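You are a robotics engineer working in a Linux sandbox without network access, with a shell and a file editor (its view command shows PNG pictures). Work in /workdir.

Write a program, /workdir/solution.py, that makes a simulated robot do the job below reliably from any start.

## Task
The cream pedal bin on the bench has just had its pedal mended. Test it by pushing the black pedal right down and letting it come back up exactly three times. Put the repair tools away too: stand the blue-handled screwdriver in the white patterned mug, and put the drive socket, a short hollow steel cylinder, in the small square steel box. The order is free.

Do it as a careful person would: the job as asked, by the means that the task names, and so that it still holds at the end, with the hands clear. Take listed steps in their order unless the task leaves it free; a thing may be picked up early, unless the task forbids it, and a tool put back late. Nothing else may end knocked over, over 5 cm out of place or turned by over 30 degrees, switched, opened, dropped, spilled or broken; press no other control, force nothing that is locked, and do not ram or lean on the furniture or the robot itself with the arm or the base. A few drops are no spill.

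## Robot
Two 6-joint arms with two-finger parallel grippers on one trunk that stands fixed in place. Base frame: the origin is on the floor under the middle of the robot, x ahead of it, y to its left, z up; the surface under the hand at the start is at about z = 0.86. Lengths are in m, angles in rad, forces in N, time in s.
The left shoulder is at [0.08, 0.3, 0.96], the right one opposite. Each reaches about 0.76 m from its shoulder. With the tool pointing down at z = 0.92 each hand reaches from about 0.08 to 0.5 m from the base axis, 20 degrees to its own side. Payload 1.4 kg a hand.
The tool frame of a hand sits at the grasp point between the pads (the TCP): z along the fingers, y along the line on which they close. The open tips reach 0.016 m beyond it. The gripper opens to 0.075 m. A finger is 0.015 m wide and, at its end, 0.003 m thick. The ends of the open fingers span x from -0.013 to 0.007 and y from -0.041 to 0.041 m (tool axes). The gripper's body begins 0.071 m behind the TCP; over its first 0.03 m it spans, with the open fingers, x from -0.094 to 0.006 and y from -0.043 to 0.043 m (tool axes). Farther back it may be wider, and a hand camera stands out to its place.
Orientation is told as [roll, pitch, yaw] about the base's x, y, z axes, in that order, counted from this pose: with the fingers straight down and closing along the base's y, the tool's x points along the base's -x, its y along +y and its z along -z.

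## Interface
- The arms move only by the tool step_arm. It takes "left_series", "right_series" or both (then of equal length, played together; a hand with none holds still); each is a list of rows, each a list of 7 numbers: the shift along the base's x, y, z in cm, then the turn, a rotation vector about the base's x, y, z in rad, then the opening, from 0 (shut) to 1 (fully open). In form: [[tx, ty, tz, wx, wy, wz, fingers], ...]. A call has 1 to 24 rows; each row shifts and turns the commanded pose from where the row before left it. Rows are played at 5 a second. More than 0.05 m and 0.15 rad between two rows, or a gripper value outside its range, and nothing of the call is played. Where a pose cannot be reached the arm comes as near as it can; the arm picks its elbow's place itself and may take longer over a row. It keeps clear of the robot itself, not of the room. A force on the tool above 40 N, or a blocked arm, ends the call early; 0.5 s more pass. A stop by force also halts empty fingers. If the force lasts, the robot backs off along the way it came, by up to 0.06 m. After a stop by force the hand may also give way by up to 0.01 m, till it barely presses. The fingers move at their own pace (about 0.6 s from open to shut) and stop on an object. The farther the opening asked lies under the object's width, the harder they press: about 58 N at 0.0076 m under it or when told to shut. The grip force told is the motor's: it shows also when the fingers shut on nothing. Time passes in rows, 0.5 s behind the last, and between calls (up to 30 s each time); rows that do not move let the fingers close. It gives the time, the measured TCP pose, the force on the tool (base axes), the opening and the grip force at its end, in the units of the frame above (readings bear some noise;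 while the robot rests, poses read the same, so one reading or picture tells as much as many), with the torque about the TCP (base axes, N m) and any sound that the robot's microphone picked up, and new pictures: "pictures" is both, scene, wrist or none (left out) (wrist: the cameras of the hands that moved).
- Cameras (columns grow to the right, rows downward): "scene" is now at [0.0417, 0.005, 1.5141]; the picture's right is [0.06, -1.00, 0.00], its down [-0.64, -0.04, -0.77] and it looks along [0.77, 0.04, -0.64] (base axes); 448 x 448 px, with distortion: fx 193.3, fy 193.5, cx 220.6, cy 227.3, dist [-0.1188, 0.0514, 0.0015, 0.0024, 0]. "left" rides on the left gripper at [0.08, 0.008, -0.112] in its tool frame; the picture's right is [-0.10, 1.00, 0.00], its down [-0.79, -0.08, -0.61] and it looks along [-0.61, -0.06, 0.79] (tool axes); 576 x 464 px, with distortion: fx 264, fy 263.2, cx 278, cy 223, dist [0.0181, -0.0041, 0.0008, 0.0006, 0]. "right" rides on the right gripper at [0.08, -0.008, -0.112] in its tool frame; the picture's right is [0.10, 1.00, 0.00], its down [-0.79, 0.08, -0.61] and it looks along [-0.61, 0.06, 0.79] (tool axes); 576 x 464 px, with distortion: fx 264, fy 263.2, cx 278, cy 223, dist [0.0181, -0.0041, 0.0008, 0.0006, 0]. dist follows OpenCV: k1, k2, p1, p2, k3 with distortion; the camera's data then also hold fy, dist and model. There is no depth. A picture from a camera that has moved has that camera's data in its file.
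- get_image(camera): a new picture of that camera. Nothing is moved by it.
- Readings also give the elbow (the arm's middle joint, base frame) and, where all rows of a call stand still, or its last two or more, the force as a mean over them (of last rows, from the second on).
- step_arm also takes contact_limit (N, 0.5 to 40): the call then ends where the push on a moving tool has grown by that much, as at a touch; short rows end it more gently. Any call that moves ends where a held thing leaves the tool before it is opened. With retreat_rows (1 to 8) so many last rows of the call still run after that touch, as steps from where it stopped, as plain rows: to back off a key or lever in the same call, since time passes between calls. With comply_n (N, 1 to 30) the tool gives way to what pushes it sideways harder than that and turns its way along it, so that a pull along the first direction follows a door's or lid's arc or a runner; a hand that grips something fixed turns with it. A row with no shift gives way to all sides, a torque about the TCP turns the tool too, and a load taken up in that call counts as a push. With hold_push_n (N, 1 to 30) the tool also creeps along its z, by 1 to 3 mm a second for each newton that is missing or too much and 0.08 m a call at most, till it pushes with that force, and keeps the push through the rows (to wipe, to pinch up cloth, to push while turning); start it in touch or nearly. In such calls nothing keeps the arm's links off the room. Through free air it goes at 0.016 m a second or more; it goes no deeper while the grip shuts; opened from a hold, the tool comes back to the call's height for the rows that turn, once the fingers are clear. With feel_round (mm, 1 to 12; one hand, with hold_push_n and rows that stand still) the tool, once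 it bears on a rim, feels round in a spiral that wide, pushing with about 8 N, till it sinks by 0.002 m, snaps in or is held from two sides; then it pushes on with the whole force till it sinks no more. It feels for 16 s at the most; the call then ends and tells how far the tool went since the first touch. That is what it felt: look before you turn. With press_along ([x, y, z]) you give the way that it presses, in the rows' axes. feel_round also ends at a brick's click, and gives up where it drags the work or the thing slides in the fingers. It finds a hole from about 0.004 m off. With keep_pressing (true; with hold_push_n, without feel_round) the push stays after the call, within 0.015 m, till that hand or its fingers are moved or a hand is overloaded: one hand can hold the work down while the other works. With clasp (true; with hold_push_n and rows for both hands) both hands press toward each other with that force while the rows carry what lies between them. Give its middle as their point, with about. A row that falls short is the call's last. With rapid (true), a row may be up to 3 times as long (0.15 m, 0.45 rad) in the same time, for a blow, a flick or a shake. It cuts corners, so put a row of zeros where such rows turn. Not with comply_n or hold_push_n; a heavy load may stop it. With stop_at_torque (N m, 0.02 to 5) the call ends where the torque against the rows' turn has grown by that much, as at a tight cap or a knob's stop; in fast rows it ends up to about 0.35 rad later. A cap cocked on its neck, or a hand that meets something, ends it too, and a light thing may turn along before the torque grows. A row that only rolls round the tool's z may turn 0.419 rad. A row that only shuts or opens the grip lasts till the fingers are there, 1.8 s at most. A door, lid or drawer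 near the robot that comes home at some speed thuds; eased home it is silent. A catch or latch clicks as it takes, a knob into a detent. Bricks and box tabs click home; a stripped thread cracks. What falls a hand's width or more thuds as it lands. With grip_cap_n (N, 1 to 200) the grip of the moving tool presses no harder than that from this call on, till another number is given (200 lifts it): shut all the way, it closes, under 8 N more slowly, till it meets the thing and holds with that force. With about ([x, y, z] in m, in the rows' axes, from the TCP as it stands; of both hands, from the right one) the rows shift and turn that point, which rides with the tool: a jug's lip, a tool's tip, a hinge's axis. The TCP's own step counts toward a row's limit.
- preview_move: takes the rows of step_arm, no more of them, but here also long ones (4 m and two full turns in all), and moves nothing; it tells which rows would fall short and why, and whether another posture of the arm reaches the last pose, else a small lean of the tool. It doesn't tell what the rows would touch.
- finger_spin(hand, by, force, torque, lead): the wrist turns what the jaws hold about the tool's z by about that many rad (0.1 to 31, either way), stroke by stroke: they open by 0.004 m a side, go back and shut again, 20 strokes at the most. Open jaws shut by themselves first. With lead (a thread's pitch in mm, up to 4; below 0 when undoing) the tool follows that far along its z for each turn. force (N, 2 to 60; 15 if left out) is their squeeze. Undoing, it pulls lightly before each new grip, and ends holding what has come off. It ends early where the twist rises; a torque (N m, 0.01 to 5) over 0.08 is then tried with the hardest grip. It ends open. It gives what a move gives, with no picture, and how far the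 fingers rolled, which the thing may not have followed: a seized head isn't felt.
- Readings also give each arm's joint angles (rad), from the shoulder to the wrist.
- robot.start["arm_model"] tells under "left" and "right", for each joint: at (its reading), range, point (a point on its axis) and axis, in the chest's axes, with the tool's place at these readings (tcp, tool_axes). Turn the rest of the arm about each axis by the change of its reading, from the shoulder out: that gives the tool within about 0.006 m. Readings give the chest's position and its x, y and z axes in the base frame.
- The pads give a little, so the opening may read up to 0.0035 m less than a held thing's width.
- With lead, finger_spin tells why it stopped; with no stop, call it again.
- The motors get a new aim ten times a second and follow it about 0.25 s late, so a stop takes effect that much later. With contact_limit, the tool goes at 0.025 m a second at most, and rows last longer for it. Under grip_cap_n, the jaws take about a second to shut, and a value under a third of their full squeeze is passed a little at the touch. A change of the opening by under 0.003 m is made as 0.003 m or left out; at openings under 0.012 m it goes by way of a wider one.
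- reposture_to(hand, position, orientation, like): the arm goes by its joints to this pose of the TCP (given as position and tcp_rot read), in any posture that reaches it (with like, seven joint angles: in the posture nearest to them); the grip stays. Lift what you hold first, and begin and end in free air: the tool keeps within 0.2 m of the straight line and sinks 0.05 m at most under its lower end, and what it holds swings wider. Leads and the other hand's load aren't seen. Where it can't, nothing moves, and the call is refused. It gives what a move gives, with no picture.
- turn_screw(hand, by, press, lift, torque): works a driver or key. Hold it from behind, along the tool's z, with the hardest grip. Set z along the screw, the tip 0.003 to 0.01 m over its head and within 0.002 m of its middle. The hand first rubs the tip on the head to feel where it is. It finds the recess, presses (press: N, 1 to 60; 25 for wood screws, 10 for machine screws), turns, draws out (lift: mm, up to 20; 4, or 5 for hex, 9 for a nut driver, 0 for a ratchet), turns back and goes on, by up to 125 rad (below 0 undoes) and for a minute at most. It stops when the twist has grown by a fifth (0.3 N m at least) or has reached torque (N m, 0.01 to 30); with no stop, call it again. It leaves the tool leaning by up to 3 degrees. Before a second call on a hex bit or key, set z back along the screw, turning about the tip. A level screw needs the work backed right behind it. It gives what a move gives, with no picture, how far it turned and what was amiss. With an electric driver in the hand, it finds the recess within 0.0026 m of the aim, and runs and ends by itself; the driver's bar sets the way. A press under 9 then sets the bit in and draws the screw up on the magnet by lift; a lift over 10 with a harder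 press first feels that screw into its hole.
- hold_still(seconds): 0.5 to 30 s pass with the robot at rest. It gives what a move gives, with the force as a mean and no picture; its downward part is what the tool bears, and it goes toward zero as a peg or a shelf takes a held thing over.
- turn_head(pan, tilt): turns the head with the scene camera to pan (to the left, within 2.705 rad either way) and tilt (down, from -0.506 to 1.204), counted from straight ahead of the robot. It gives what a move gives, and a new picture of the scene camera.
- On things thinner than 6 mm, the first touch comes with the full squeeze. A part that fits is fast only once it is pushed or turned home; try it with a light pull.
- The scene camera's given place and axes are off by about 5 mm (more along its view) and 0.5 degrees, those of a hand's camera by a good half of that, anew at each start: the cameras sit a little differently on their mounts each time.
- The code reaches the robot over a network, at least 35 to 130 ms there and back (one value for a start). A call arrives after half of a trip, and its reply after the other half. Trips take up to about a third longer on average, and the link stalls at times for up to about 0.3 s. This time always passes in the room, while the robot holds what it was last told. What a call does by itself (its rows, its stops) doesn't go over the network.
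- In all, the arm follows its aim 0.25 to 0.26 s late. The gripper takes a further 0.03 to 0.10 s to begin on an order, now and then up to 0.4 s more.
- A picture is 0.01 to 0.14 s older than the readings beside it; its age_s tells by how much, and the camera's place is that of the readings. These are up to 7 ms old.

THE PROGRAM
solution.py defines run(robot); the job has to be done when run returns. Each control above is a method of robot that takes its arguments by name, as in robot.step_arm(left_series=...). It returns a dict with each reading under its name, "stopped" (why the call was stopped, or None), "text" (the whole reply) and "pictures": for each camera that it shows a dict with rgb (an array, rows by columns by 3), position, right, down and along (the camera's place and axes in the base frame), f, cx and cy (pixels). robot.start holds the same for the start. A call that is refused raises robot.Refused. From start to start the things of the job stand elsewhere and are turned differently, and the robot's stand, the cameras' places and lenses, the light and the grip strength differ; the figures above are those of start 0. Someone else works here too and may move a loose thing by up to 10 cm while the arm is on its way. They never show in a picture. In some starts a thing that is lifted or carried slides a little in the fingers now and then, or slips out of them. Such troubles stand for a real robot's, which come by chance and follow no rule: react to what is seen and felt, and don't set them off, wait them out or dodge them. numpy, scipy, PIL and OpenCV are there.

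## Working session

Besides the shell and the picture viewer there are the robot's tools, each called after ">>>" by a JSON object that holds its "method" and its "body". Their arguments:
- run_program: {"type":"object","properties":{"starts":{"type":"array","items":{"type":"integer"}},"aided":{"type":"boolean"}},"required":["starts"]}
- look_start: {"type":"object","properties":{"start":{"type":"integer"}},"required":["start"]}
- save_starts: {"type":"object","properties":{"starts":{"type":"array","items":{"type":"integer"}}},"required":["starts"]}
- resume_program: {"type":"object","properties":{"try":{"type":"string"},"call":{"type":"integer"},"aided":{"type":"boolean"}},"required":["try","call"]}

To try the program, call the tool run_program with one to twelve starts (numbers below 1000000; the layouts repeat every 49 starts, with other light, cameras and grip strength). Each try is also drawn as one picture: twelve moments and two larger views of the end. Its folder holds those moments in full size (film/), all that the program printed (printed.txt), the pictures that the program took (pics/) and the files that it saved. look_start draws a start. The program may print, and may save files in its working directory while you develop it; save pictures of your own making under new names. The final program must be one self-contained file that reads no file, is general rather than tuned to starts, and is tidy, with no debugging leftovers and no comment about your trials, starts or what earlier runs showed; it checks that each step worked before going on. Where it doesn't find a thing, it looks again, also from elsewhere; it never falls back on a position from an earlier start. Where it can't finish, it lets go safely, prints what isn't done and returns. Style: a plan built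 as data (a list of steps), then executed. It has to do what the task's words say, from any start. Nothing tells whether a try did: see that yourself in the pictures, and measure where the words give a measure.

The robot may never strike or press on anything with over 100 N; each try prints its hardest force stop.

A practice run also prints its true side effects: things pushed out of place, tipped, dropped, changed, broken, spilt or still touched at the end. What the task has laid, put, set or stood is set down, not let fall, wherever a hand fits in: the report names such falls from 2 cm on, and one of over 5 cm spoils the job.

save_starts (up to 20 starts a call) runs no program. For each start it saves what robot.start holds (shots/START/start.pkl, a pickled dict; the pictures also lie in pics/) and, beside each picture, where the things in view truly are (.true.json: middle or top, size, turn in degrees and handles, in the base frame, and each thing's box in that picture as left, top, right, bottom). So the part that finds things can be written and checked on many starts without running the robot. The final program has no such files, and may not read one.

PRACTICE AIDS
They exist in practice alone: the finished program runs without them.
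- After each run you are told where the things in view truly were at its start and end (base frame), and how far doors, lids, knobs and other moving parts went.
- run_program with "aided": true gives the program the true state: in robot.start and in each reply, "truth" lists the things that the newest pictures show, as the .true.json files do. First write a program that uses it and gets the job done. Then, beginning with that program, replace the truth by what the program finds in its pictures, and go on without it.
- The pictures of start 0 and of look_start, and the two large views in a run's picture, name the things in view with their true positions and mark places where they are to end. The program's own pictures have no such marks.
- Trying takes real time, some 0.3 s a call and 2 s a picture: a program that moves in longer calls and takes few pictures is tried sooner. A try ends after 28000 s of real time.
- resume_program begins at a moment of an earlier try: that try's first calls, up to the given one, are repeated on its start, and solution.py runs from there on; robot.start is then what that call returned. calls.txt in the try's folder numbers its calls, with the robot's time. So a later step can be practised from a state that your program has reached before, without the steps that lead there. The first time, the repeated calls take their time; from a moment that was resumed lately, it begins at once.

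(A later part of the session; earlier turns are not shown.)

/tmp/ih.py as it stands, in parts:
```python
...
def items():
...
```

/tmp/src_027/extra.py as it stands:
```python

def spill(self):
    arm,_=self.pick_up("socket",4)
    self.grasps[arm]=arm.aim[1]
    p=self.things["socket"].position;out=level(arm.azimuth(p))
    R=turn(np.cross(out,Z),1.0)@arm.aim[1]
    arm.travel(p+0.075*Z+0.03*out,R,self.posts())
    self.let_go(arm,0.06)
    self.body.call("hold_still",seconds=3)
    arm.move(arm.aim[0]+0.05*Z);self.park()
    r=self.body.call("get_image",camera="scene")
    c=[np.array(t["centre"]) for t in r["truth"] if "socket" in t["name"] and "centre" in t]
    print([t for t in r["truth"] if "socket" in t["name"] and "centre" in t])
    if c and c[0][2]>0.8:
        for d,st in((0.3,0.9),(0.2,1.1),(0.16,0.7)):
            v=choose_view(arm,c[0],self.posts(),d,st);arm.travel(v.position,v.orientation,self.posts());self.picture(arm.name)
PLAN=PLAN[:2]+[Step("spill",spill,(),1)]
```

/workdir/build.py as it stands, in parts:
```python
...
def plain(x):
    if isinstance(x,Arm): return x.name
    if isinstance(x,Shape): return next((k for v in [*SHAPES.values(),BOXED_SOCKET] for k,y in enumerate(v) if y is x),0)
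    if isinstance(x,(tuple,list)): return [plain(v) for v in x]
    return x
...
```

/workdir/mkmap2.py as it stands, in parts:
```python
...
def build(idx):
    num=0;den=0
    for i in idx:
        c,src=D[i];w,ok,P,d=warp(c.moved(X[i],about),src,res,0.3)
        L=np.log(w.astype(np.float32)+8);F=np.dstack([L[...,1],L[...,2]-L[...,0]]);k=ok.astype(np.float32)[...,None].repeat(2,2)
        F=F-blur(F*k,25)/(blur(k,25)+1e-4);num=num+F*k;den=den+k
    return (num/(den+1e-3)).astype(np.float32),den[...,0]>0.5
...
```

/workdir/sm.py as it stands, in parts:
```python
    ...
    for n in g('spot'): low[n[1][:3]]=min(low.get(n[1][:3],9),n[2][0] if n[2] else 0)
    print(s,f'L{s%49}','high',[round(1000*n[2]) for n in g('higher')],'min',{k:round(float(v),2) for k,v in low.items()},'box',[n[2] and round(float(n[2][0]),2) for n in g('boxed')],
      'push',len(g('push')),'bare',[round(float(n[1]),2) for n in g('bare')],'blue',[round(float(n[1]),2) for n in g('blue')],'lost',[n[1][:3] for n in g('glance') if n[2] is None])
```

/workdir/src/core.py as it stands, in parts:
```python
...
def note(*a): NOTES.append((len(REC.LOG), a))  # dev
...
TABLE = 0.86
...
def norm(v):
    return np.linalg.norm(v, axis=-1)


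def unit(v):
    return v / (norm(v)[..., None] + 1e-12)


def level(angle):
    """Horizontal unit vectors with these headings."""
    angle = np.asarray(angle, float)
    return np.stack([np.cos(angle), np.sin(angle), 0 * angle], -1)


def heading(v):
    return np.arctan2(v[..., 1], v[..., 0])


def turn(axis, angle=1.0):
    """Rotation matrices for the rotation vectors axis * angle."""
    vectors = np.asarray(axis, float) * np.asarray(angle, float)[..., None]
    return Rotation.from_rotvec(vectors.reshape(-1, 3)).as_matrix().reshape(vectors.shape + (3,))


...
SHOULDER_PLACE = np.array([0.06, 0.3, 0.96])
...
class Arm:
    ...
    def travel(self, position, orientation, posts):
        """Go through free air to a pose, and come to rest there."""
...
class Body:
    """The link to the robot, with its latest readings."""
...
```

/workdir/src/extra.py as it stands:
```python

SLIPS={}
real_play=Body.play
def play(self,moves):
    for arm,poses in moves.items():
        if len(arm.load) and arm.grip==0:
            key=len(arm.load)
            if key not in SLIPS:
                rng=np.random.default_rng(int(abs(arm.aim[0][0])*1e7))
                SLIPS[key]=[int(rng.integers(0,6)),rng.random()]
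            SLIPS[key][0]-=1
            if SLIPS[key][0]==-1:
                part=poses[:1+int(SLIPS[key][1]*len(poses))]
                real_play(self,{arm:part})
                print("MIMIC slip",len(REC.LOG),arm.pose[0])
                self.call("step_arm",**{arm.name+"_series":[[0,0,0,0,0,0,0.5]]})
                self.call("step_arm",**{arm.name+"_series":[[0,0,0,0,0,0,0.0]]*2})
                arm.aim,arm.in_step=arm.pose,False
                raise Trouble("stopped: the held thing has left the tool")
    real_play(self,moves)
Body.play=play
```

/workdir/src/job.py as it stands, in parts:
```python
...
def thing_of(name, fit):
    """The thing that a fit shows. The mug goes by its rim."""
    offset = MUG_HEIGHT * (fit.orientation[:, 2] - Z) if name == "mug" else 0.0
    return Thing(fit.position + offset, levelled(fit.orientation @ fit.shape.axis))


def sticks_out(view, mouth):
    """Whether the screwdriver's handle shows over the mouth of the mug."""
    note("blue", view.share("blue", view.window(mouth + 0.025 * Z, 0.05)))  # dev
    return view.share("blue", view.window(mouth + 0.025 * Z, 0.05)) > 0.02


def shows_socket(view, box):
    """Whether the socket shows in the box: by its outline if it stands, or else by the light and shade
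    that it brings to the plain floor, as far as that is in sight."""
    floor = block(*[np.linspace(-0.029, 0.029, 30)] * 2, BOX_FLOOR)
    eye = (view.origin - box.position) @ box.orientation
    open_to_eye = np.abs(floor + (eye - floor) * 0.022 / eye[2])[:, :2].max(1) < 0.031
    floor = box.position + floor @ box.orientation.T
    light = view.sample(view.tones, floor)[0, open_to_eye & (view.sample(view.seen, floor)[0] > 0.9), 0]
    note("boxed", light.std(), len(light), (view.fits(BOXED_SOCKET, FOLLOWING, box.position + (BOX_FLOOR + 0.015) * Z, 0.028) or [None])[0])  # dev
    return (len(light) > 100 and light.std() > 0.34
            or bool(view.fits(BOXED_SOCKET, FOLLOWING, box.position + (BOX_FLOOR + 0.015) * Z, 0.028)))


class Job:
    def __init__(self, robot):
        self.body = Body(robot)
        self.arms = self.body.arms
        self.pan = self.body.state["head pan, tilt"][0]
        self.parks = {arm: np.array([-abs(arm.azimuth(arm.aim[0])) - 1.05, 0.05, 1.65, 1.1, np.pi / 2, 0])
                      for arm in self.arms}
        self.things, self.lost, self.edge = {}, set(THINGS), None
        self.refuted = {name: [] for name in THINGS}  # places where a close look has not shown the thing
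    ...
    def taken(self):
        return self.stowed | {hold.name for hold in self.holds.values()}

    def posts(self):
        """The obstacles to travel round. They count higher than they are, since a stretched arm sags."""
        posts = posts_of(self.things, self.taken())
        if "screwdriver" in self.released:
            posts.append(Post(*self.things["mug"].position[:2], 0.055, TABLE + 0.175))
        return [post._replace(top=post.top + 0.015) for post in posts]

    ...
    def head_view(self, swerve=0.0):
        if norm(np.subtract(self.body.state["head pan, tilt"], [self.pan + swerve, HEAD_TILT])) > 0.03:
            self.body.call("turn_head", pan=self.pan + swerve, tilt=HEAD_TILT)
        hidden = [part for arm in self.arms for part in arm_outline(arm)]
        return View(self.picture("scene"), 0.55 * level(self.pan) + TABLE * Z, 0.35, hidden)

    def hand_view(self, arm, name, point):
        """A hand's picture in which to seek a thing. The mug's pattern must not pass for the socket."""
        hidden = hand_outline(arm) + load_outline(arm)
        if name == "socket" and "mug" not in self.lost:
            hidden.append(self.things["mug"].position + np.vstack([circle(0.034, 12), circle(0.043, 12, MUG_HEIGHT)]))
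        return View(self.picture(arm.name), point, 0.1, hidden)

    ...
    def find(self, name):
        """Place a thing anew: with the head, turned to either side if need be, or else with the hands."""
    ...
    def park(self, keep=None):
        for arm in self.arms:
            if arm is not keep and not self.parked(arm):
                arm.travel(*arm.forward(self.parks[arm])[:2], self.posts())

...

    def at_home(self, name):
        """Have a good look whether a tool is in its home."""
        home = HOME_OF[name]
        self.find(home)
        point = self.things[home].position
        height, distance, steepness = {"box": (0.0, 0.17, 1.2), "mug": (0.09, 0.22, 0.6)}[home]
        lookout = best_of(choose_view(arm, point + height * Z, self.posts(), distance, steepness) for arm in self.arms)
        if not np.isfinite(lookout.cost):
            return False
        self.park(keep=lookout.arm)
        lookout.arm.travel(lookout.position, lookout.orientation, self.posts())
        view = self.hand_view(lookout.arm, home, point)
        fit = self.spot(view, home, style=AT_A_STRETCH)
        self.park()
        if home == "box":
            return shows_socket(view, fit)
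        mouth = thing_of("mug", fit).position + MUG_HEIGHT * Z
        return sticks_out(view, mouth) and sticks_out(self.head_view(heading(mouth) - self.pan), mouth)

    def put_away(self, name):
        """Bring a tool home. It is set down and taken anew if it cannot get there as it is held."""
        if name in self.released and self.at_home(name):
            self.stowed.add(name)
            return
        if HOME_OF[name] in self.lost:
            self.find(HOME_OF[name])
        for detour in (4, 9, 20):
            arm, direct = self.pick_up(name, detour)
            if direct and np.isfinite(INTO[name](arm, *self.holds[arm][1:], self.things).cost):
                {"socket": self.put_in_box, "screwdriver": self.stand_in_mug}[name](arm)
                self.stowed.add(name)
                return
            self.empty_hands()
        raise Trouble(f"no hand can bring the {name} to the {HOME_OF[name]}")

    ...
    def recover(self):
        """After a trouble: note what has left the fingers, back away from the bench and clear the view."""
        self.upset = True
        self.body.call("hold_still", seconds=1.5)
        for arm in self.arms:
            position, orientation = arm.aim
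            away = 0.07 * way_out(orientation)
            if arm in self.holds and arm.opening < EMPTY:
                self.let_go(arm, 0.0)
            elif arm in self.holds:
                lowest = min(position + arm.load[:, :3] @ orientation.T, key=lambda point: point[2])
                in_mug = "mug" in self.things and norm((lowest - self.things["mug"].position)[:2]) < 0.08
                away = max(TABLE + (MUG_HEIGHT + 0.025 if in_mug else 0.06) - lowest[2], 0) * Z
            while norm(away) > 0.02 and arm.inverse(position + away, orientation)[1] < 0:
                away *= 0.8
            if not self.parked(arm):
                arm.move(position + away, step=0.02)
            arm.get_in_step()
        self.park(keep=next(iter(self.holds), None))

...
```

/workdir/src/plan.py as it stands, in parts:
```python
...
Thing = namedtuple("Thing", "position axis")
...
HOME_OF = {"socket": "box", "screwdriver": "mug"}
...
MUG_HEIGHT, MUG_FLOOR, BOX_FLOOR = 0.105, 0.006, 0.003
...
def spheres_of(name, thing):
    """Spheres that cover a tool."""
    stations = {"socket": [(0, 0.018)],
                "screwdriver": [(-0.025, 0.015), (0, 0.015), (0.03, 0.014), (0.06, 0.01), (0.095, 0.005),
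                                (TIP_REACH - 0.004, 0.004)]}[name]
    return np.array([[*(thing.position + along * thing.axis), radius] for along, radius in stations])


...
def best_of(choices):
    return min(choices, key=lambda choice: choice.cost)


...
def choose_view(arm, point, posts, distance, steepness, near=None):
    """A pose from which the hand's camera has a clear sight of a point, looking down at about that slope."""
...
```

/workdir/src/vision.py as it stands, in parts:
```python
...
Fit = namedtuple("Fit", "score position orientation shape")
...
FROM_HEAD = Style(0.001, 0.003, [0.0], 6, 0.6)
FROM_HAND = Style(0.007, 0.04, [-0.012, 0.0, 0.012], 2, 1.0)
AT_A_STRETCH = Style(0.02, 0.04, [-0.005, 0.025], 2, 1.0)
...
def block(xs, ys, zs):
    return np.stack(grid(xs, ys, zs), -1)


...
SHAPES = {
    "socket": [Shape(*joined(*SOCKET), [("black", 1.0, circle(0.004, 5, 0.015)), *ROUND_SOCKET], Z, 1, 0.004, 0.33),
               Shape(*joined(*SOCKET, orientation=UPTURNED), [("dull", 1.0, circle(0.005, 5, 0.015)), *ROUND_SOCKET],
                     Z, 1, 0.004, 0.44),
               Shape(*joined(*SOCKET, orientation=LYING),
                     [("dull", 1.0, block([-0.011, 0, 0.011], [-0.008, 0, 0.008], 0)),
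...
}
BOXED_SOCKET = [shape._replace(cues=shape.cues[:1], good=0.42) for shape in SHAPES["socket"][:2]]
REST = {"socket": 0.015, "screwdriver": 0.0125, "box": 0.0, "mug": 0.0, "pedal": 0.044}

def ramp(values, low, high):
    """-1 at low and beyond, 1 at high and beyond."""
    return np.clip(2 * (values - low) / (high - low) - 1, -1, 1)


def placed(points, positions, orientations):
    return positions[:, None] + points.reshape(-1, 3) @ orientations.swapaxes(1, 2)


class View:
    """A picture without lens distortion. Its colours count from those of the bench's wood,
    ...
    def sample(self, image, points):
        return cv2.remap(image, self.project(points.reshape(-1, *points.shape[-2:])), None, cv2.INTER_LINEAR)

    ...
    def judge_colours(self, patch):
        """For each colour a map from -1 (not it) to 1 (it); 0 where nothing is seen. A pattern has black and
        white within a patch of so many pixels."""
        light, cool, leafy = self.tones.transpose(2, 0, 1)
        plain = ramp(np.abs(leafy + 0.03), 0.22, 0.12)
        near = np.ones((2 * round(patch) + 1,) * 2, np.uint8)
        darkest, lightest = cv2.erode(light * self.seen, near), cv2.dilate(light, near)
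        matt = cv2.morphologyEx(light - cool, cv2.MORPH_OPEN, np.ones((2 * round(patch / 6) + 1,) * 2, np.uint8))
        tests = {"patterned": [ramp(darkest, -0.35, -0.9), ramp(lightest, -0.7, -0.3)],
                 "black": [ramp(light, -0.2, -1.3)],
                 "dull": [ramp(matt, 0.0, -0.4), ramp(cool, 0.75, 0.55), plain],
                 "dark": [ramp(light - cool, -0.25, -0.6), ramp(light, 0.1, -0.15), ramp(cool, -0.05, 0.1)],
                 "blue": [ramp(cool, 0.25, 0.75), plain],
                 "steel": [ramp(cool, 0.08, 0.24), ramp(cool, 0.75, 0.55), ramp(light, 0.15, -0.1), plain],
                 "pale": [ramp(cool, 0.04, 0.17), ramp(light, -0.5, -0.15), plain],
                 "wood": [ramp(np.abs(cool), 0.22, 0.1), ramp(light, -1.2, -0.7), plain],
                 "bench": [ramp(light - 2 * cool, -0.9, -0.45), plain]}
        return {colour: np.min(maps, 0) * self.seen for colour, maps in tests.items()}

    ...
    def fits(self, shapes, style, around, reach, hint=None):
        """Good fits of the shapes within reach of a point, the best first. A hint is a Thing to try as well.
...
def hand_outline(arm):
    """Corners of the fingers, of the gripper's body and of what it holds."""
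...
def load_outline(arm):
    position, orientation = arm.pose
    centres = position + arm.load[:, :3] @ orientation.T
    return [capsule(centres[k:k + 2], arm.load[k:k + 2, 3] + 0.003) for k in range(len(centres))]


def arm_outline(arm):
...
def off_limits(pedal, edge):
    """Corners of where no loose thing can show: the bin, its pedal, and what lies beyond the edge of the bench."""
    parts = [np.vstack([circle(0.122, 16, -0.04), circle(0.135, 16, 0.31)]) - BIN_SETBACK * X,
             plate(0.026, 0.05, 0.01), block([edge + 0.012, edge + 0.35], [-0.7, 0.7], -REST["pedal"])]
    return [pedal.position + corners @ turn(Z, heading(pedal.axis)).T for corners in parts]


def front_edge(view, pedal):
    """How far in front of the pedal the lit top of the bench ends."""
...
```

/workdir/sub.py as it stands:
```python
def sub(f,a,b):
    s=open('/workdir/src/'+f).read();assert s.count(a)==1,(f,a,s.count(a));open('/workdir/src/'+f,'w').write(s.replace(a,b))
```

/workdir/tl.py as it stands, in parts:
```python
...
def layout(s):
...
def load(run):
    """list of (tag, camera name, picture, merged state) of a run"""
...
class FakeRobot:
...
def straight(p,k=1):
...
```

View /workdir/viz/a.png

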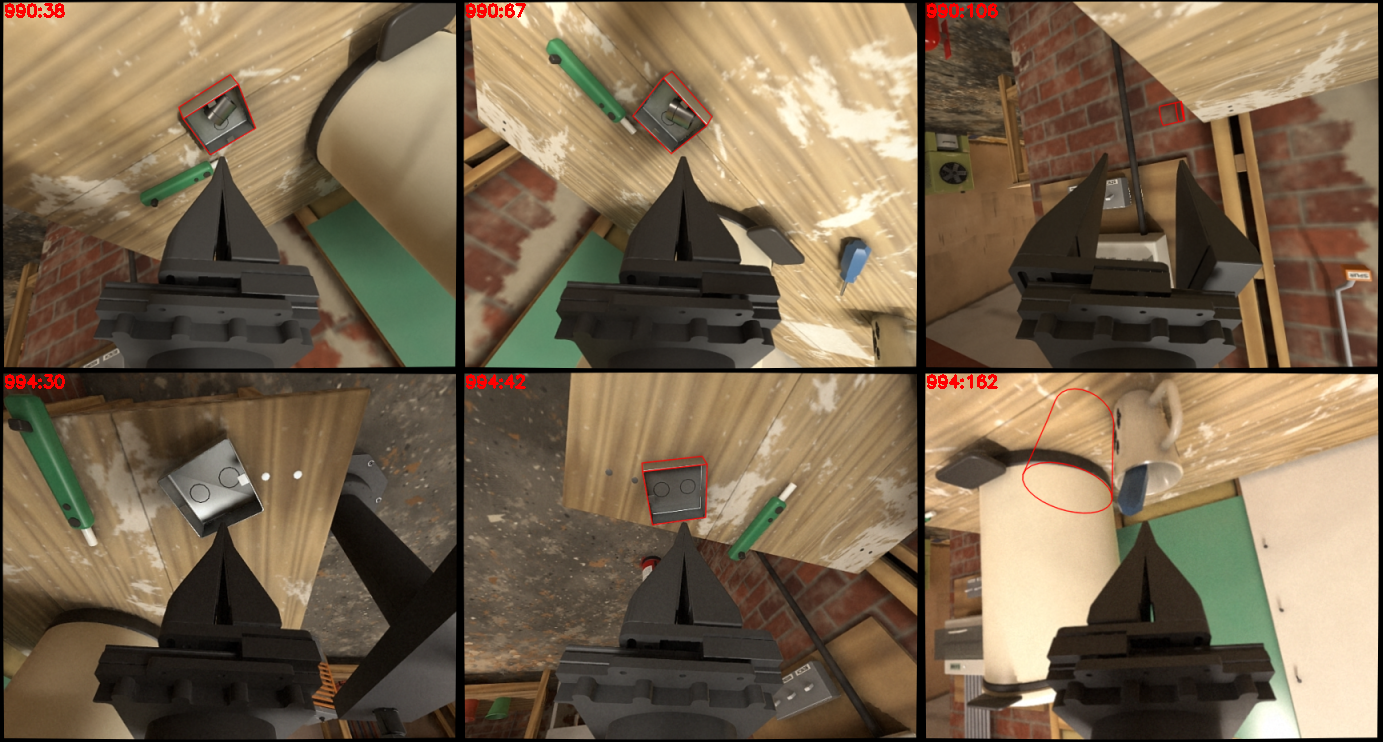

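```bash
cd /workdir; cat /tmp/m3.py; cat /tmp/m4.py; cat > /tmp/m5.py <<'E'
import sys;sys.path.insert(0,'/workdir')
from tl import *
from vision import *
np.set_printoptions(precision=3,suppress=True,linewidth=220)
st,L=pickle.load(open('/workdir/runs/038_start994/log.pkl','rb'));state=dict(st)
S=SHAPES['mug'][0]._replace(good=0.02)
for i,e in enumerate(L):
    state.update(e['reply'])
    if i+1 in (162,168,174):
        (h,p),=e['reply']['pictures'].items();arm=[a for a in Body(FakeRobot(state)).arms if a.name==h][0]
        m=np.array([0.675,0.102,0.86]);v=View(p,m,0.1,hand_outline(arm));print(i+1,v.wood)
        for f in v.fits([S],AT_A_STRETCH._replace(seeds=4),m,0.13,Thing(m,Z)):
            print('  ',f'{f.score:.3f}',f.position,[round(float(v.sample(v.colours[c],placed(pts,f.position[None],f.orientation[None])).mean()),2) for c,w,pts in S.cues])
        if i+1==162:
            ims=[straight(p)]+[np.dstack([(v.colours[c]*127+128).astype(np.uint8)]*3) for c in('pale','patterned','wood')]
            from vz import grid as G
            G([im[:300,150:500] for im in ims],'viz/a.png',4,1,['rgb','pale','pat','wood'])
E
export OMP_NUM_THREADS=1 OPENBLAS_NUM_THREADS=1; python /tmp/m5.py
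```

```text
import sys;sys.path.insert(0,'/workdir')
from tl import *
from vision import *
from job import thing_of
import time
np.set_printoptions(precision=0,suppress=True,linewidth=220)
V=[FROM_HAND,Style(0.014,0.04,[-0.015,0.01,0.035],2,1.0),Style(0.02,0.04,[-0.005,0.025],2,1.0)]
runs=sorted(glob.glob('/workdir/runs/03[0-3]*/log.pkl'))[int(sys.argv[1])::2]
for run in runs:
    run=run[:-8];N=pickle.load(open(run+'/notes.pkl','rb'));st,L=pickle.load(open(run+'/log.pkl','rb'))
    s=int(run.split('start')[1]);T=layout(s);state=dict(st)
    calls=[i for i,n in N if n[:2]==['spot','mug']][:3];out=[[] for v in V]
    for i,e in enumerate(L):
        state.update(e['reply'])
        if i+1 in calls:
            (h,p),=e['reply']['pictures'].items();arm=[a for a in Body(FakeRobot(state)).arms if a.name==h][0]
            hold=[n[5] for k,n in N if n[0]=='grasp' and k<i][-1];hold=Thing(np.array(hold[0])*[1,0,1],unit(np.array(hold[1])*[1,0,1]));arm.load=spheres_of('screwdriver',hold)
            m=T['mug'].position+[0.005,-0.005,0];v=View(p,m,0.1,hand_outline(arm)+load_outline(arm))
            for o,sty in zip(out,V):
                f=v.fits(SHAPES['mug'],sty,m,0.13,Thing(m,Z))
                o.append((f[0].score,(thing_of('mug',f[0]).position-T['mug'].position)*1000) if f else (0,np.full(3,999.)))
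    print(run[-13:],' | '.join(' '.join(f'{a:.2f}{b}' for a,b in o) for o in out),flush=True)
    pickle.dump(out,open(f'/tmp/m3_{run[-13:].strip("/")}.pkl','wb'))
import sys;sys.path.insert(0,'/workdir')
from tl import *
from vision import *
from job import thing_of
np.set_printoptions(precision=0,suppress=True,linewidth=220)
runs=sorted(glob.glob('/workdir/runs/03[0-3]*/log.pkl'))[int(sys.argv[1])::2]
for run in runs:
    run=run[:-8];N=pickle.load(open(run+'/notes.pkl','rb'));st,L=pickle.load(open(run+'/log.pkl','rb'));state=dict(st)
    c=[i for i,n in N if n[:2]==['choice','mug']]
    if not c: continue
    was=[n[2] for i,n in N if n[:2]==['glance','mug'] and i<=c[0] and n[2]][-1]
    for i,e in enumerate(L):
        state.update(e['reply'])
        if i>=c[0] and e['control']=='get_image' and e['args']['camera']=='scene':
            p=e['reply']['pictures']['scene'];arms=Body(FakeRobot(state)).arms
            hold=[n[5] for k,n in N if n[0]=='grasp' and k<i][-1];hold=Thing(np.array(hold[0])*[1,0,1],unit(np.array(hold[1])*[1,0,1]))
            max(arms,key=lambda a:a.pose[0][0]).load=spheres_of('screwdriver',hold)
            v=View(p,0.55*X+TABLE*Z,0.35,[x for a in arms for x in arm_outline(a)])
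            seen=v.sample(v.seen,was[1]+SHAPES['mug'][0].edges[:,0]).mean()
            f=v.fits(SHAPES['mug'],FROM_HEAD,was[1],0.13)
            print(run[-13:],f'seen {seen:.2f} was {was[0]:.2f}',(f'{f[0].score:.2f}',(f[0].position-was[1])*1000) if f else None,flush=True);break
162 [ 5.004 -0.541  0.063]
   0.223 [0.596 0.058 0.892] [0.94, 1.0, 0.32]
   0.202 [0.605 0.053 0.88 ] [0.92, 1.0, 0.64]
   0.177 [0.673 0.106 0.832] [0.44, 1.0, 0.58]
   0.184 [0.708 0.095 0.818] [0.5, 0.98, 0.94]
   0.158 [ 0.709 -0.019  0.872] [0.95, 1.0, 0.2]
   0.164 [ 0.684 -0.003  0.892] [0.96, 1.0, 0.18]
   0.164 [ 0.684 -0.003  0.892] [0.96, 1.0, 0.18]
   0.172 [0.638 0.025 0.927] [1.0, 1.0, -0.03]
   0.119 [ 0.62  -0.028  0.826] [1.0, 1.0, 0.86]
168 [ 4.974 -0.544  0.061]
   0.214 [0.605 0.054 0.881] [0.92, 1.0, 0.64]
   0.182 [0.616 0.048 0.868] [0.89, 0.99, 0.76]
   0.188 [0.671 0.106 0.837] [0.49, 0.98, 0.69]
   0.177 [ 0.691 -0.005  0.89 ] [0.97, 1.0, 0.06]
   0.176 [ 0.692 -0.006  0.889] [0.97, 1.0, 0.12]
   0.161 [0.703 0.104 0.824] [0.41, 0.96, 0.97]
   0.177 [0.658 0.013 0.913] [1.0, 1.0, -0.01]
   0.176 [0.631 0.029 0.931] [1.0, 1.0, -0.06]
   0.116 [ 0.624 -0.027  0.829] [1.0, 1.0, 0.71]
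174 [ 4.885 -0.546  0.061]
   0.200 [0.605 0.054 0.881] [0.95, 0.99, 0.53]
   0.200 [0.596 0.058 0.888] [0.92, 0.98, 0.47]
   0.180 [0.67  0.109 0.836] [0.38, 1.0, 0.58]
   0.170 [ 0.699 -0.012  0.882] [0.98, 1.0, 0.1]
   0.172 [ 0.695 -0.009  0.886] [0.98, 1.0, 0.1]
   0.172 [ 0.694 -0.008  0.888] [0.98, 1.0, 0.08]
   0.180 [0.654 0.014 0.917] [1.0, 1.0, 0.01]
   0.128 [ 0.621 -0.028  0.826] [1.0, 0.98, 0.79]
   0.091 [0.694 0.104 0.842] [0.44, 0.84, 0.98]
```

View /workdir/viz/a.png

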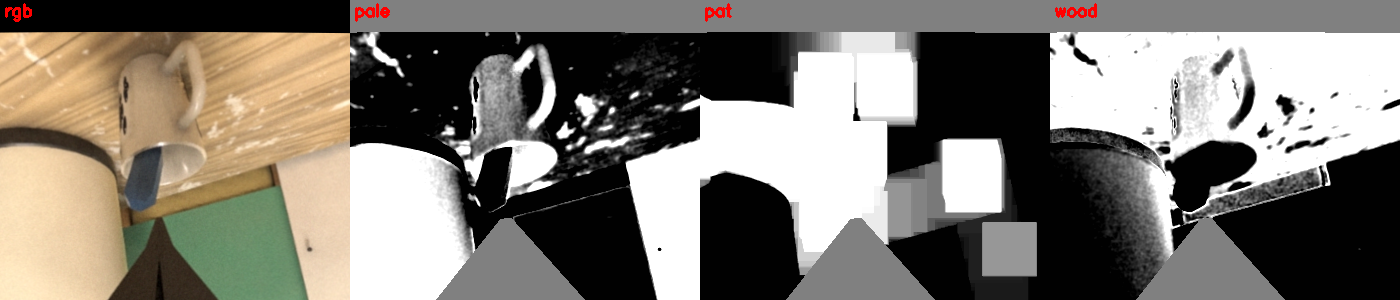

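```bash
cd /workdir; cat > /tmp/m6.py <<'E'
import sys;sys.path.insert(0,'/workdir')
from tl import *
from vision import *
from job import thing_of
np.set_printoptions(precision=0,suppress=True,linewidth=220)
runs=sorted(glob.glob('/workdir/runs/03[0-38]*/log.pkl'))[int(sys.argv[1])::2]
S=SHAPES['mug'][0]._replace(good=0.02)
for run in runs:
    run=run[:-8];N=pickle.load(open(run+'/notes.pkl','rb'));st,L=pickle.load(open(run+'/log.pkl','rb'))
    s=int(run.split('start')[1]);T=layout(s);state=dict(st)
    calls=[i for i,n in N if n[:2]==['spot','mug']][:4];out=[]
    for i,e in enumerate(L):
        state.update(e['reply'])
        if i+1 in calls:
            (h,p),=e['reply']['pictures'].items();arm=[a for a in Body(FakeRobot(state)).arms if a.name==h][0]
            if arm.opening>0.012:
                hold=[n[5] for k,n in N if n[0]=='grasp' and k<i][-1];hold=Thing(np.array(hold[0])*[1,0,1],unit(np.array(hold[1])*[1,0,1]));arm.load=spheres_of('screwdriver',hold)
            g=lambda name:[n[2] for k,n in N if n[:2]==['glance',name] and k<=i and n[2]][-1]
            m=g('mug')[1];pd=Thing(g('pedal')[1],g('pedal')[2]@X)
            o=[]
            for hide in (0,1):
                v=View(p,m,0.1,hand_outline(arm)+load_outline(arm))
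                if hide: v.hide(off_limits(pd,0.3)[:2])
                F=v.fits([S],AT_A_STRETCH,m,0.13,Thing(m,Z))
                d=[norm((thing_of('mug',f).position-T['mug'].position)[:2]) for f in F]
                o.append(f"{max([f.score for f,x in zip(F,d) if x<0.04]+[0]):.2f}/{max([f.score for f,x in zip(F,d) if x>=0.04]+[0]):.2f}")
            out.append('>'.join(o))
    print(run[-13:],' | '.join(out),flush=True)
E
export OMP_NUM_THREADS=1 OPENBLAS_NUM_THREADS=1; (python /tmp/m6.py 0 > /tmp/o0 & python /tmp/m6.py 1 > /tmp/o1; wait); cat /tmp/o0 /tmp/o1
```

```text
030_start1006 0.49/0.00>0.49/0.00 | 0.44/0.00>0.44/0.00
030_start1012 0.38/0.10>0.38/0.00 | 0.49/0.00>0.49/0.00
030_start1023 0.45/0.00>0.31/0.00 | 0.47/0.00>0.44/0.00
/030_start986 0.54/0.21>0.47/0.00 | 0.53/0.00>0.53/0.00
/030_start988 0.47/0.00>0.47/0.00 | 0.47/0.00>0.47/0.00
/030_start993 0.39/0.20>0.29/0.16 | 0.48/0.00>0.28/0.00
031_start1000 0.34/0.16>0.34/0.16 | 0.50/0.00>0.50/0.00
/031_start981 0.46/0.11>0.27/0.00 | 0.45/0.10>0.26/0.06
/031_start984 0.47/0.14>0.39/0.00 | 0.47/0.00>0.41/0.00
/031_start990 0.32/0.15>0.32/0.15 | 0.32/0.00>0.32/0.00
/031_start994 0.44/0.00>0.44/0.00 | 0.42/0.00>0.42/0.00
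032_start1002 0.31/0.14>0.31/0.00 | 0.38/0.16>0.36/0.00
032_start1004 0.36/0.14>0.20/0.07 | 0.47/0.00>0.47/0.00
032_start1009 0.52/0.16>0.51/0.00 | 0.51/0.00>0.49/0.00
032_start1011 0.43/0.16>0.43/0.10 | 0.26/0.18>0.21/0.17
032_start1015 0.48/0.16>0.48/0.16 | 0.47/0.10>0.47/0.10
/032_start997 0.56/0.11>0.52/0.00 | 0.42/0.14>0.39/0.23
033_start1016 0.43/0.16>0.43/0.16 | 0.48/0.24>0.48/0.24
033_start1018 0.49/0.00>0.36/0.00 | 0.41/0.00>0.32/0.00
033_start1020 0.26/0.13>0.23/0.00 | 0.28/0.12>0.22/0.00
033_start1025 0.33/0.19>0.28/0.21 | 0.32/0.18>0.28/0.21
033_start1028 0.51/0.19>0.39/0.00 | 0.51/0.19>0.38/0.00
3_start500123 0.53/0.00>0.50/0.00 | 0.54/0.00>0.50/0.00
038_start1000 0.36/0.15>0.36/0.15 | 0.50/0.15>0.50/0.15 | 0.24/0.15>0.24/0.15
/038_start982 0.41/0.28>0.41/0.28 | 0.50/0.12>0.45/0.00 | 0.48/0.29>0.38/0.23
/038_start986 0.46/0.00>0.45/0.25 | 0.53/0.18>0.42/0.00 | 0.52/0.00>0.52/0.00
/038_start990 0.37/0.00>0.37/0.00 | 0.27/0.16>0.27/0.16 | 0.31/0.00>0.31/0.00
/038_start994 0.43/0.00>0.43/0.00 | 0.42/0.00>0.42/0.00 | 0.16/0.20>0.19/0.06 | 0.16/0.19>0.20/0.07
030_start1007 0.38/0.00>0.38/0.00 | 0.43/0.00>0.43/0.00
030_start1021 0.30/0.00>0.30/0.00 | 0.36/0.21>0.36/0.21
/030_start980 0.39/0.25>0.37/0.25 | 0.42/0.22>0.39/0.22
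/030_start987 0.46/0.13>0.41/0.00 | 0.52/0.00>0.37/0.00
/030_start992 0.46/0.00>0.46/0.00 | 0.50/0.00>0.50/0.00
/030_start996 0.48/0.20>0.48/0.20 | 0.48/0.00>0.48/0.00
031_start1001 0.44/0.00>0.44/0.00 | 0.53/0.00>0.53/0.00
/031_start983 0.39/0.00>0.39/0.00 | 0.33/0.00>0.33/0.00 | 0.45/0.09>0.45/0.09
/031_start989 0.32/0.15>0.32/0.15 | 0.49/0.00>0.49/0.00
/031_start991 0.33/0.00>0.33/0.00 | 0.45/0.23>0.45/0.23
/031_start998 
032_start1003 0.44/0.00>0.44/0.00 | 0.50/0.00>0.50/0.00
032_start1005 0.38/0.00>0.38/0.00 | 0.48/0.09>0.48/0.09
032_start1010 0.36/0.19>0.27/0.08 | 0.45/0.19>0.38/0.00
032_start1014 0.46/0.00>0.46/0.00 | 0.52/0.00>0.52/0.00
/032_start995 0.32/0.12>0.32/0.12 | 0.45/0.00>0.45/0.00
/032_start998 0.32/0.10>0.32/0.10 | 0.46/0.26>0.46/0.26
033_start1017 0.45/0.00>0.45/0.00 | 0.44/0.00>0.44/0.00
033_start1019 0.39/0.19>0.29/0.17 | 0.48/0.20>0.24/0.22
033_start1022 0.42/0.00>0.42/0.00 | 0.31/0.09>0.31/0.09
033_start1027 0.33/0.16>0.33/0.18 | 0.48/0.00>0.48/0.00
3_start288461 0.42/0.00>0.39/0.00 | 0.50/0.14>0.49/0.00
3_start731907 0.46/0.00>0.40/0.00 | 0.38/0.00>0.37/0.00
/038_start980 0.40/0.24>0.39/0.24 | 0.48/0.25>0.45/0.26
/038_start984 0.42/0.23>0.42/0.23 | 0.48/0.12>0.40/0.00 | 0.47/0.00>0.39/0.00
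/038_start988 0.46/0.00>0.46/0.00 | 0.49/0.00>0.49/0.00
/038_start992 0.45/0.15>0.45/0.15 | 0.45/0.00>0.45/0.00 | 0.51/0.00>0.51/0.00
/038_start996 0.37/0.24>0.38/0.22 | 0.49/0.26>0.49/0.26 | 0.50/0.23>0.23/0.17
```

```bash
cd /workdir; cat > /tmp/b7.py <<'E'
import sys;sys.path.insert(0,'/workdir')
from tl import *
from vision import *
D=pickle.load(open('/workdir/keep/boxes.pkl','rb'))
for run in sorted(glob.glob('/workdir/runs/038*/log.pkl')):
    run=run[:-8];N=pickle.load(open(run+'/notes.pkl','rb'));st,L=pickle.load(open(run+'/log.pkl','rb'));state=dict(st);s=int(run.split('start')[1])
    c={i:n[2] for i,n in N if n[:2]==['spot','box'] and n[2]};B=[(i,n) for i,n in N if n[0]=='boxed']
    S=[]
    for e in L: state={**state,**e['reply']};S.append(state)
    for i,n in B:
        k=max(j for j in c if j<=i);(h,p),=L[k-1]['reply']['pictures'].items();arm=[a for a in Body(FakeRobot(S[k-1])).arms if a.name==h][0]
        kind='standing' if n[3] else 'lying' if s in(990,996) else 'empty'
        print(s,k,kind,round(n[1],2))
        D.append((f'038:{s}',p,hand_outline(arm),c[k][:3],kind))
pickle.dump(D,open('/tmp/boxes.pkl','wb'))
E
cat > /tmp/b6.py <<'E'
import sys;sys.path.insert(0,'/workdir')
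from tl import *
from vision import *
D=pickle.load(open('/tmp/boxes.pkl','rb'))
out={}
for tag,p,hid,f,kind in D:
    view=View(p,f[1],0.1,hid)
    eye = (view.origin - f[1]) @ f[2]
    r=[]
    for half in (0.029,0.026):
        n=int(half*2000)+1
        floor = block(*[np.linspace(-half, half, n)] * 2, BOX_FLOOR)
        rim = floor + (eye - floor) * 0.022 / eye[2]
        floor = (f[1] + floor @ f[2].T).reshape(n,n,3)
        sight = (np.abs(rim[:, :2]).max(1) < half+0.002).reshape(n,n) & (view.sample(view.seen, floor) > 0.9)
        l=view.sample(view.tones,floor)[...,0].copy()
        r.append(l[sight].std())
        for im in (cv2.medianBlur(l,5),cv2.morphologyEx(l,cv2.MORPH_CLOSE,np.ones((4,4)))):
            g=np.hypot(*np.gradient(im))
            r+=[g[sight].mean()*10,np.percentile(g[sight],90)*3]
    out.setdefault(kind,[]).append(r)
np.set_printoptions(precision=2,suppress=True,linewidth=200)
for k,v in out.items():
    v=np.sort(np.array(v),0);print(k,len(v));print(v[-6:] if k=='empty' else v[:6])
E
export OMP_NUM_THREADS=1 OPENBLAS_NUM_THREADS=1; python /tmp/b7.py; python /tmp/b6.py
```

```text
1000 78 standing 0.43
980 75 standing 0.54
982 83 standing 0.37
984 37 standing 0.45
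986 65 standing 0.45
988 75 standing 0.42
990 38 lying 0.33
990 67 lying 0.27
990 96 lying 0.27
990 114 lying 0.34
992 77 standing 0.62
994 42 empty 0.13
994 75 standing 0.57
996 34 lying 0.41
empty 129
[[0.28 0.36 0.24 0.33 0.21 0.28 0.33 0.21 0.25 0.18]
 [0.29 0.41 0.28 0.34 0.21 0.28 0.33 0.22 0.25 0.18]
 [0.29 0.41 0.34 0.34 0.28 0.29 0.34 0.22 0.26 0.18]
 [0.3  0.43 0.37 0.36 0.3  0.29 0.34 0.22 0.27 0.18]
 [0.33 0.5  0.43 0.63 0.55 0.31 0.36 0.27 0.29 0.2 ]
 [0.56 0.65 0.53 0.66 0.64 0.53 0.63 0.51 0.6  0.5 ]]
standing 56
[[0.34 0.52 0.34 0.5  0.34 0.31 0.52 0.35 0.53 0.35]
 [0.35 0.52 0.38 0.5  0.35 0.31 0.54 0.38 0.54 0.37]
 [0.36 0.55 0.38 0.51 0.35 0.34 0.57 0.4  0.55 0.39]
 [0.37 0.55 0.4  0.53 0.38 0.35 0.58 0.41 0.55 0.39]
 [0.37 0.58 0.41 0.54 0.39 0.37 0.6  0.42 0.55 0.39]
 [0.38 0.58 0.42 0.54 0.4  0.37 0.61 0.43 0.56 0.41]]
lying 17
[[0.26 0.48 0.34 0.46 0.33 0.25 0.5  0.35 0.47 0.32]
 [0.28 0.49 0.4  0.48 0.4  0.25 0.5  0.37 0.48 0.34]
 [0.33 0.51 0.4  0.49 0.4  0.3  0.53 0.38 0.48 0.34]
 [0.34 0.55 0.42 0.52 0.41 0.31 0.54 0.4  0.49 0.35]
 [0.36 0.56 0.42 0.53 0.42 0.34 0.55 0.41 0.51 0.38]
 [0.37 0.59 0.43 0.53 0.43 0.38 0.55 0.41 0.52 0.43]]
```

```bash
cd /workdir; cat > /tmp/e4.py <<'E'
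import sys,re;sys.path.insert(0,'/workdir')
from sub import sub
s=open('/workdir/src/job.py').read()
a=s.index('def shows_socket');b=s.index('class Job:')
s=s[:a]+'''def shows_socket(view, box):
    """Whether the socket shows in the box, standing or lying. It brings strong edges to the floor, which has
    none but its thin stamped rings."""
    floor = block(*[np.linspace(-0.026, 0.026, 53)] * 2, BOX_FLOOR).reshape(53, 53, 3)
    eye = (view.origin - box.position) @ box.orientation
    over_wall = np.abs(floor + (eye - floor) * 0.022 / eye[2])[..., :2].max(-1) < 0.028
    floor = box.position + floor @ box.orientation.T
    light = cv2.morphologyEx(view.sample(view.tones, floor)[..., 0], cv2.MORPH_CLOSE, np.ones((4, 4)))
    slopes = np.hypot(*np.gradient(light))[over_wall & (view.sample(view.seen, floor) > 0.9)]
    note("boxed", slopes.mean(), len(slopes))  # dev
    return len(slopes) > 500 and slopes.mean() > 0.038


'''+s[b:]
a=s.index('    def at_home');b=s.index('    def put_away')
s=s[:a]+'''    def at_home(self, name):
        """Have a good look whether a tool is in its home. The screwdriver has to show there from two sides."""
        home = HOME_OF[name]
        self.find(home)
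        height, distance, steepness = {"box": (0.0, 0.17, 1.2), "mug": (MUG_HEIGHT, 0.2, 0.6)}[home]
        point = self.things[home].position + height * Z
        lookout = best_of(choose_view(arm, point, self.posts(), distance, steepness) for arm in self.arms)
        if not np.isfinite(lookout.cost):
            return False
        self.park(keep=lookout.arm)
        lookout.arm.travel(lookout.position, lookout.orientation, self.posts())
        view = self.hand_view(lookout.arm, home, point)
        self.park()
        if home == "box":
            return any(shows_socket(view, box) for box in view.fits(SHAPES[home], FROM_HAND, point, 0.13)[:1])
        return sticks_out(view, point) and sticks_out(self.head_view(heading(point) - self.pan), point)

'''+s[b:]
open('/workdir/src/job.py','w').write(s)
sub('vision.py','''BOXED_SOCKET = [shape._replace(cues=shape.cues[:1], good=0.42) for shape in SHAPES["socket"][:2]]
''','')
sub('job.py','(MUG_HEIGHT + 0.025 if in_mug else 0.06)','(MUG_HEIGHT + 0.03 if in_mug else 0.09)')
s=open('/workdir/build.py').read().replace('[*SHAPES.values(),BOXED_SOCKET]','SHAPES.values()');open('/workdir/build.py','w').write(s)
s=open('/workdir/sm.py').read().replace("[n[2] and round(float(n[2][0]),2) for n in g('boxed')]","[round(float(n[1]),3) for n in g('boxed')]");open('/workdir/sm.py','w').write(s)
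E
python /tmp/e4.py; export OMP_NUM_THREADS=1 OPENBLAS_NUM_THREADS=1; python - <<'E'
import sys;sys.path.insert(0,'/workdir')
from tl import *
from vision import *
import job,core
got=[]
job.note=lambda *a:got.append(a)
D=pickle.load(open('/tmp/boxes.pkl','rb'));R={}
for tag,p,hid,f,kind in D:
    ok=job.shows_socket(View(p,f[1],0.1,hid),Fit(*f,None));R.setdefault(kind,[]).append((ok,*got[-1][1:]))
for k,v in R.items():
    v=np.array(v);print(k,v[:,0].sum(),len(v),np.nanmin(v[:,1]),np.sort(v[:,1])[-3:],np.sort(v[:,2])[:4])
E
```

```text
empty 1.0 129 0.0075457338243722916 [0.02724717 0.02927702 0.05993349] [350. 702. 923. 952.]
standing 56.0 56 0.0527484156191349 [0.09653647 0.09897856 0.10089684] [1189. 1247. 1248. 1325.]
lying 17.0 17 0.047091059386730194 [0.06591714 0.08149439 0.10019928] [1794. 2064. 2067. 2067.]
```

```bash
cd /workdir; cat > /tmp/b8.py <<'E'
import sys;sys.path.insert(0,'/workdir')
from tl import *
from vision import *
np.set_printoptions(precision=3,suppress=True,linewidth=220)
st,L=pickle.load(open('/workdir/runs/038_start994/log.pkl','rb'));state=dict(st)
S=SHAPES['box'][0]._replace(good=0.0)
for i,e in enumerate(L):
    state.update(e['reply'])
    if i+1 in (30,):
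        (h,p),=e['reply']['pictures'].items();arm=[a for a in Body(FakeRobot(state)).arms if a.name==h][0]
        m=np.array([0.518,-0.465,0.86]);v=View(p,m,0.1,hand_outline(arm));print(i+1,v.wood)
        for f in v.fits([S],FROM_HAND,m,0.13,Thing(m,X))[:4]:
            print('  ',f'{f.score:.3f}',f.position,[round(float(v.sample(v.colours[c],placed(pts,f.position[None],f.orientation[None])).mean()),2) for c,w,pts in S.cues])
        print(v.sample(v.tones,placed(S.cues[0][2],f.position[None],f.orientation[None]))[0].T)
D=pickle.load(open('/tmp/boxes.pkl','rb'));o=[]
for tag,p,hid,f,kind in D:
    v=View(p,f[1],0.1,hid);t=v.sample(v.tones,placed(S.cues[0][2],f[1][None],f[2][None]))[0]
    o.append((f[0],v.sample(v.colours['steel'],placed(S.cues[0][2],f[1][None],f[2][None])).mean(),(t[:,0]>0).mean(),(t[:,1]<0.16).mean(),(t[:,1]>0.65).mean(),tag,kind))
for x in sorted(o)[:16]: print(*[f'{a:.2f}' for a in x[:5]],*x[5:])
E
export OMP_NUM_THREADS=1 OPENBLAS_NUM_THREADS=1; python /tmp/b8.py
```

```text
30 [ 4.706 -0.538  0.067]
   0.118 [ 0.381 -0.479  0.865] [0.95, 0.31]
   0.116 [ 0.526 -0.46   0.855] [-0.24, 0.81]
   0.090 [ 0.385 -0.505  0.869] [1.0, 0.08]
   0.082 [ 0.381 -0.505  0.865] [0.94, 0.13]
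[[-0.267 -0.343 -0.176 -0.16  -0.197 -0.26  -0.597 -0.595 -0.407 -0.332 -0.174 -0.266 -1.157 -0.534 -0.193 -0.156 -0.125 -0.107]
 [ 0.271  0.254  0.277  0.268  0.274  0.286  0.296  0.295  0.273  0.263  0.297  0.254  0.358  0.418  0.452  0.424  0.278  0.283]
 [-0.059 -0.034 -0.049 -0.041 -0.04  -0.058 -0.053 -0.047 -0.043 -0.05  -0.043 -0.035 -0.047 -0.063 -0.062 -0.07  -0.049 -0.049]]
0.24 0.48 0.06 0.22 0.00 032:1005 empty
0.25 0.31 0.39 0.00 0.00 030:996 empty
0.26 0.61 0.00 0.22 0.00 030:1021 empty
0.26 0.35 0.00 0.22 0.00 031:998 empty
0.27 0.18 0.33 0.11 0.00 030:996 empty
0.27 0.42 0.00 0.33 0.00 031:1000 empty
0.28 0.64 0.00 0.22 0.00 031:984 empty
0.28 0.53 0.00 0.17 0.00 033:1018 empty
0.28 0.83 0.00 0.06 0.00 031:994 empty
0.29 0.67 0.00 0.17 0.00 033:731907 empty
0.29 0.56 0.00 0.28 0.00 033:1028 empty
0.29 0.60 0.11 0.22 0.00 032:1014 empty
0.29 0.66 0.00 0.22 0.00 031:1001 empty
0.29 0.55 0.00 0.17 0.00 030:986 empty
0.30 0.68 0.00 0.17 0.00 030:993 empty
0.30 0.50 0.33 0.06 0.00 031:991 empty
```

```bash
cd /workdir; python - <<'E'
from sub import sub
sub('vision.py','''ramp(light, 0.15, -0.1), plain]''','''ramp(light, 0.15, -0.1).clip(0), plain]''')
E
cat > /tmp/h1.py <<'E'
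"""head: true/false scores of each thing in the first parked picture; hand: box"""
import sys;sys.path.insert(0,'/workdir')
from tl import *
from vision import *
import job
runs=sorted(glob.glob('/workdir/runs/03[0-38]*/log.pkl'))[int(sys.argv[1])::2]
names=sys.argv[2:]
for run in runs:
    run=run[:-8];N=pickle.load(open(run+'/notes.pkl','rb'));st,L=pickle.load(open(run+'/log.pkl','rb'))
    s=int(run.split('start')[1]);T=layout(s);state=dict(st);c,n=[(i,n) for i,n in N if n[:2]==['glance','pedal']][0]
    for e in L[:c]: state.update(e['reply'])
    p=L[c-1]['reply']['pictures']['scene'];pan=st['head pan, tilt'][0];pd=Thing(n[2][1],n[2][2]@X)
    v=View(p,0.55*level(pan)+TABLE*Z,0.35,[x for a in Body(FakeRobot(state)).arms for x in arm_outline(a)]);v.hide(off_limits(pd,front_edge(v,pd)));o=[]
    for name in names:
        F=v.fits([SHAPES[name][0]._replace(good=0.02)],FROM_HEAD,0.55*level(pan)+(TABLE+REST[name])*Z,0.6)
        d=[norm((f.position-T[name].position)[:2]) for f in F]
        o.append(f"{name} {max([f.score for f,x in zip(F,d) if x<0.04]+[0]):.2f}/{max([f.score for f,x in zip(F,d) if x>=0.04]+[0]):.2f}")
    print(s,*o,flush=True)
E
export OMP_NUM_THREADS=1 OPENBLAS_NUM_THREADS=1; python /tmp/b8.py | head -4; (python /tmp/h1.py 0 box > /tmp/o0 & python /tmp/h1.py 1 box > /tmp/o1; wait); cat /tmp/o0 /tmp/o1 | tr '\n' ';'
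```

```text
30 [ 4.706 -0.538  0.067]
   0.306 [ 0.527 -0.46   0.853] [0.26, 0.8]
   0.303 [ 0.527 -0.46   0.854] [0.25, 0.81]
   0.303 [ 0.527 -0.46   0.853] [0.26, 0.8]
1006 box 0.42/0.10;1012 box 0.43/0.06;1023 box 0.38/0.07;986 box 0.41/0.08;988 box 0.36/0.08;993 box 0.42/0.06;1000 box 0.29/0.07;981 box 0.35/0.08;984 box 0.43/0.08;990 box 0.36/0.07;994 box 0.41/0.08;1002 box 0.35/0.07;1004 box 0.38/0.09;1009 box 0.44/0.08;1011 box 0.39/0.09;1015 box 0.38/0.06;997 box 0.38/0.08;1016 box 0.41/0.07;1018 box 0.45/0.11;1020 box 0.41/0.07;1025 box 0.41/0.08;1028 box 0.37/0.09;500123 box 0.41/0.08;1000 box 0.29/0.07;982 box 0.41/0.05;986 box 0.41/0.08;990 box 0.36/0.07;994 box 0.41/0.08;1007 box 0.42/0.09;1021 box 0.36/0.07;980 box 0.44/0.08;987 box 0.41/0.08;992 box 0.42/0.06;996 box 0.41/0.09;1001 box 0.42/0.08;983 box 0.40/0.07;989 box 0.41/0.06;991 box 0.44/0.06;998 box 0.40/0.10;1003 box 0.45/0.10;1005 box 0.42/0.06;1010 box 0.37/0.08;1014 box 0.41/0.06;995 box 0.43/0.08;998 box 0.40/0.09;1017 box 0.46/0.06;1019 box 0.42/0.06;1022 box 0.39/0.11;1027 box 0.44/0.08;288461 box 0.42/0.09;731907 box 0.40/0.07;980 box 0.44/0.08;984 box 0.43/0.08;988 box 0.35/0.08;992 box 0.42/0.06;996 box 0.41/0.09;
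```

```bash
cd /workdir; cat > extra_shift.py <<'E'

SHIFTED=set()
real_find=Job.find
def find(self,name):
    real_find(self,name)
    import sys
    if name!="pedal" and name not in SHIFTED and sys._getframe(1).f_code.co_name in("approach","sight_mug"):
        SHIFTED.add(name);t=self.things[name];rng=np.random.default_rng(int(abs(t.position[0])*1e7))
        for _ in range(200):
            p=t.position+rng.uniform(0.06,0.1)*level(rng.uniform(0,6.3));pd=self.things["pedal"]
            forth=(p-pd.position)@pd.axis
            if forth<self.edge-0.04 and norm((p-pd.position+0.15*pd.axis)[:2])>0.2 and all(norm((p-o.position)[:2])>0.1 for k,o in self.things.items() if k!=name and k not in self.taken()) and norm(np.abs(p)-SHOULDER_PLACE)<0.68: break
        else: return
        print("MIMIC shift",name,(p-t.position).round(3),len(REC.LOG))
        self.things[name]=Thing(p,turn(Z,rng.uniform(-0.5,0.5))@t.axis)
Job.find=find
E
cp extra_shift.py src/extra.py; python build.py dev; rm -f runs/030*/log.pkl.bak; df -h /workdir | tail -1
```

```text
1386 lines
/dev/vda        252G  5.7G   76G   7% /
```

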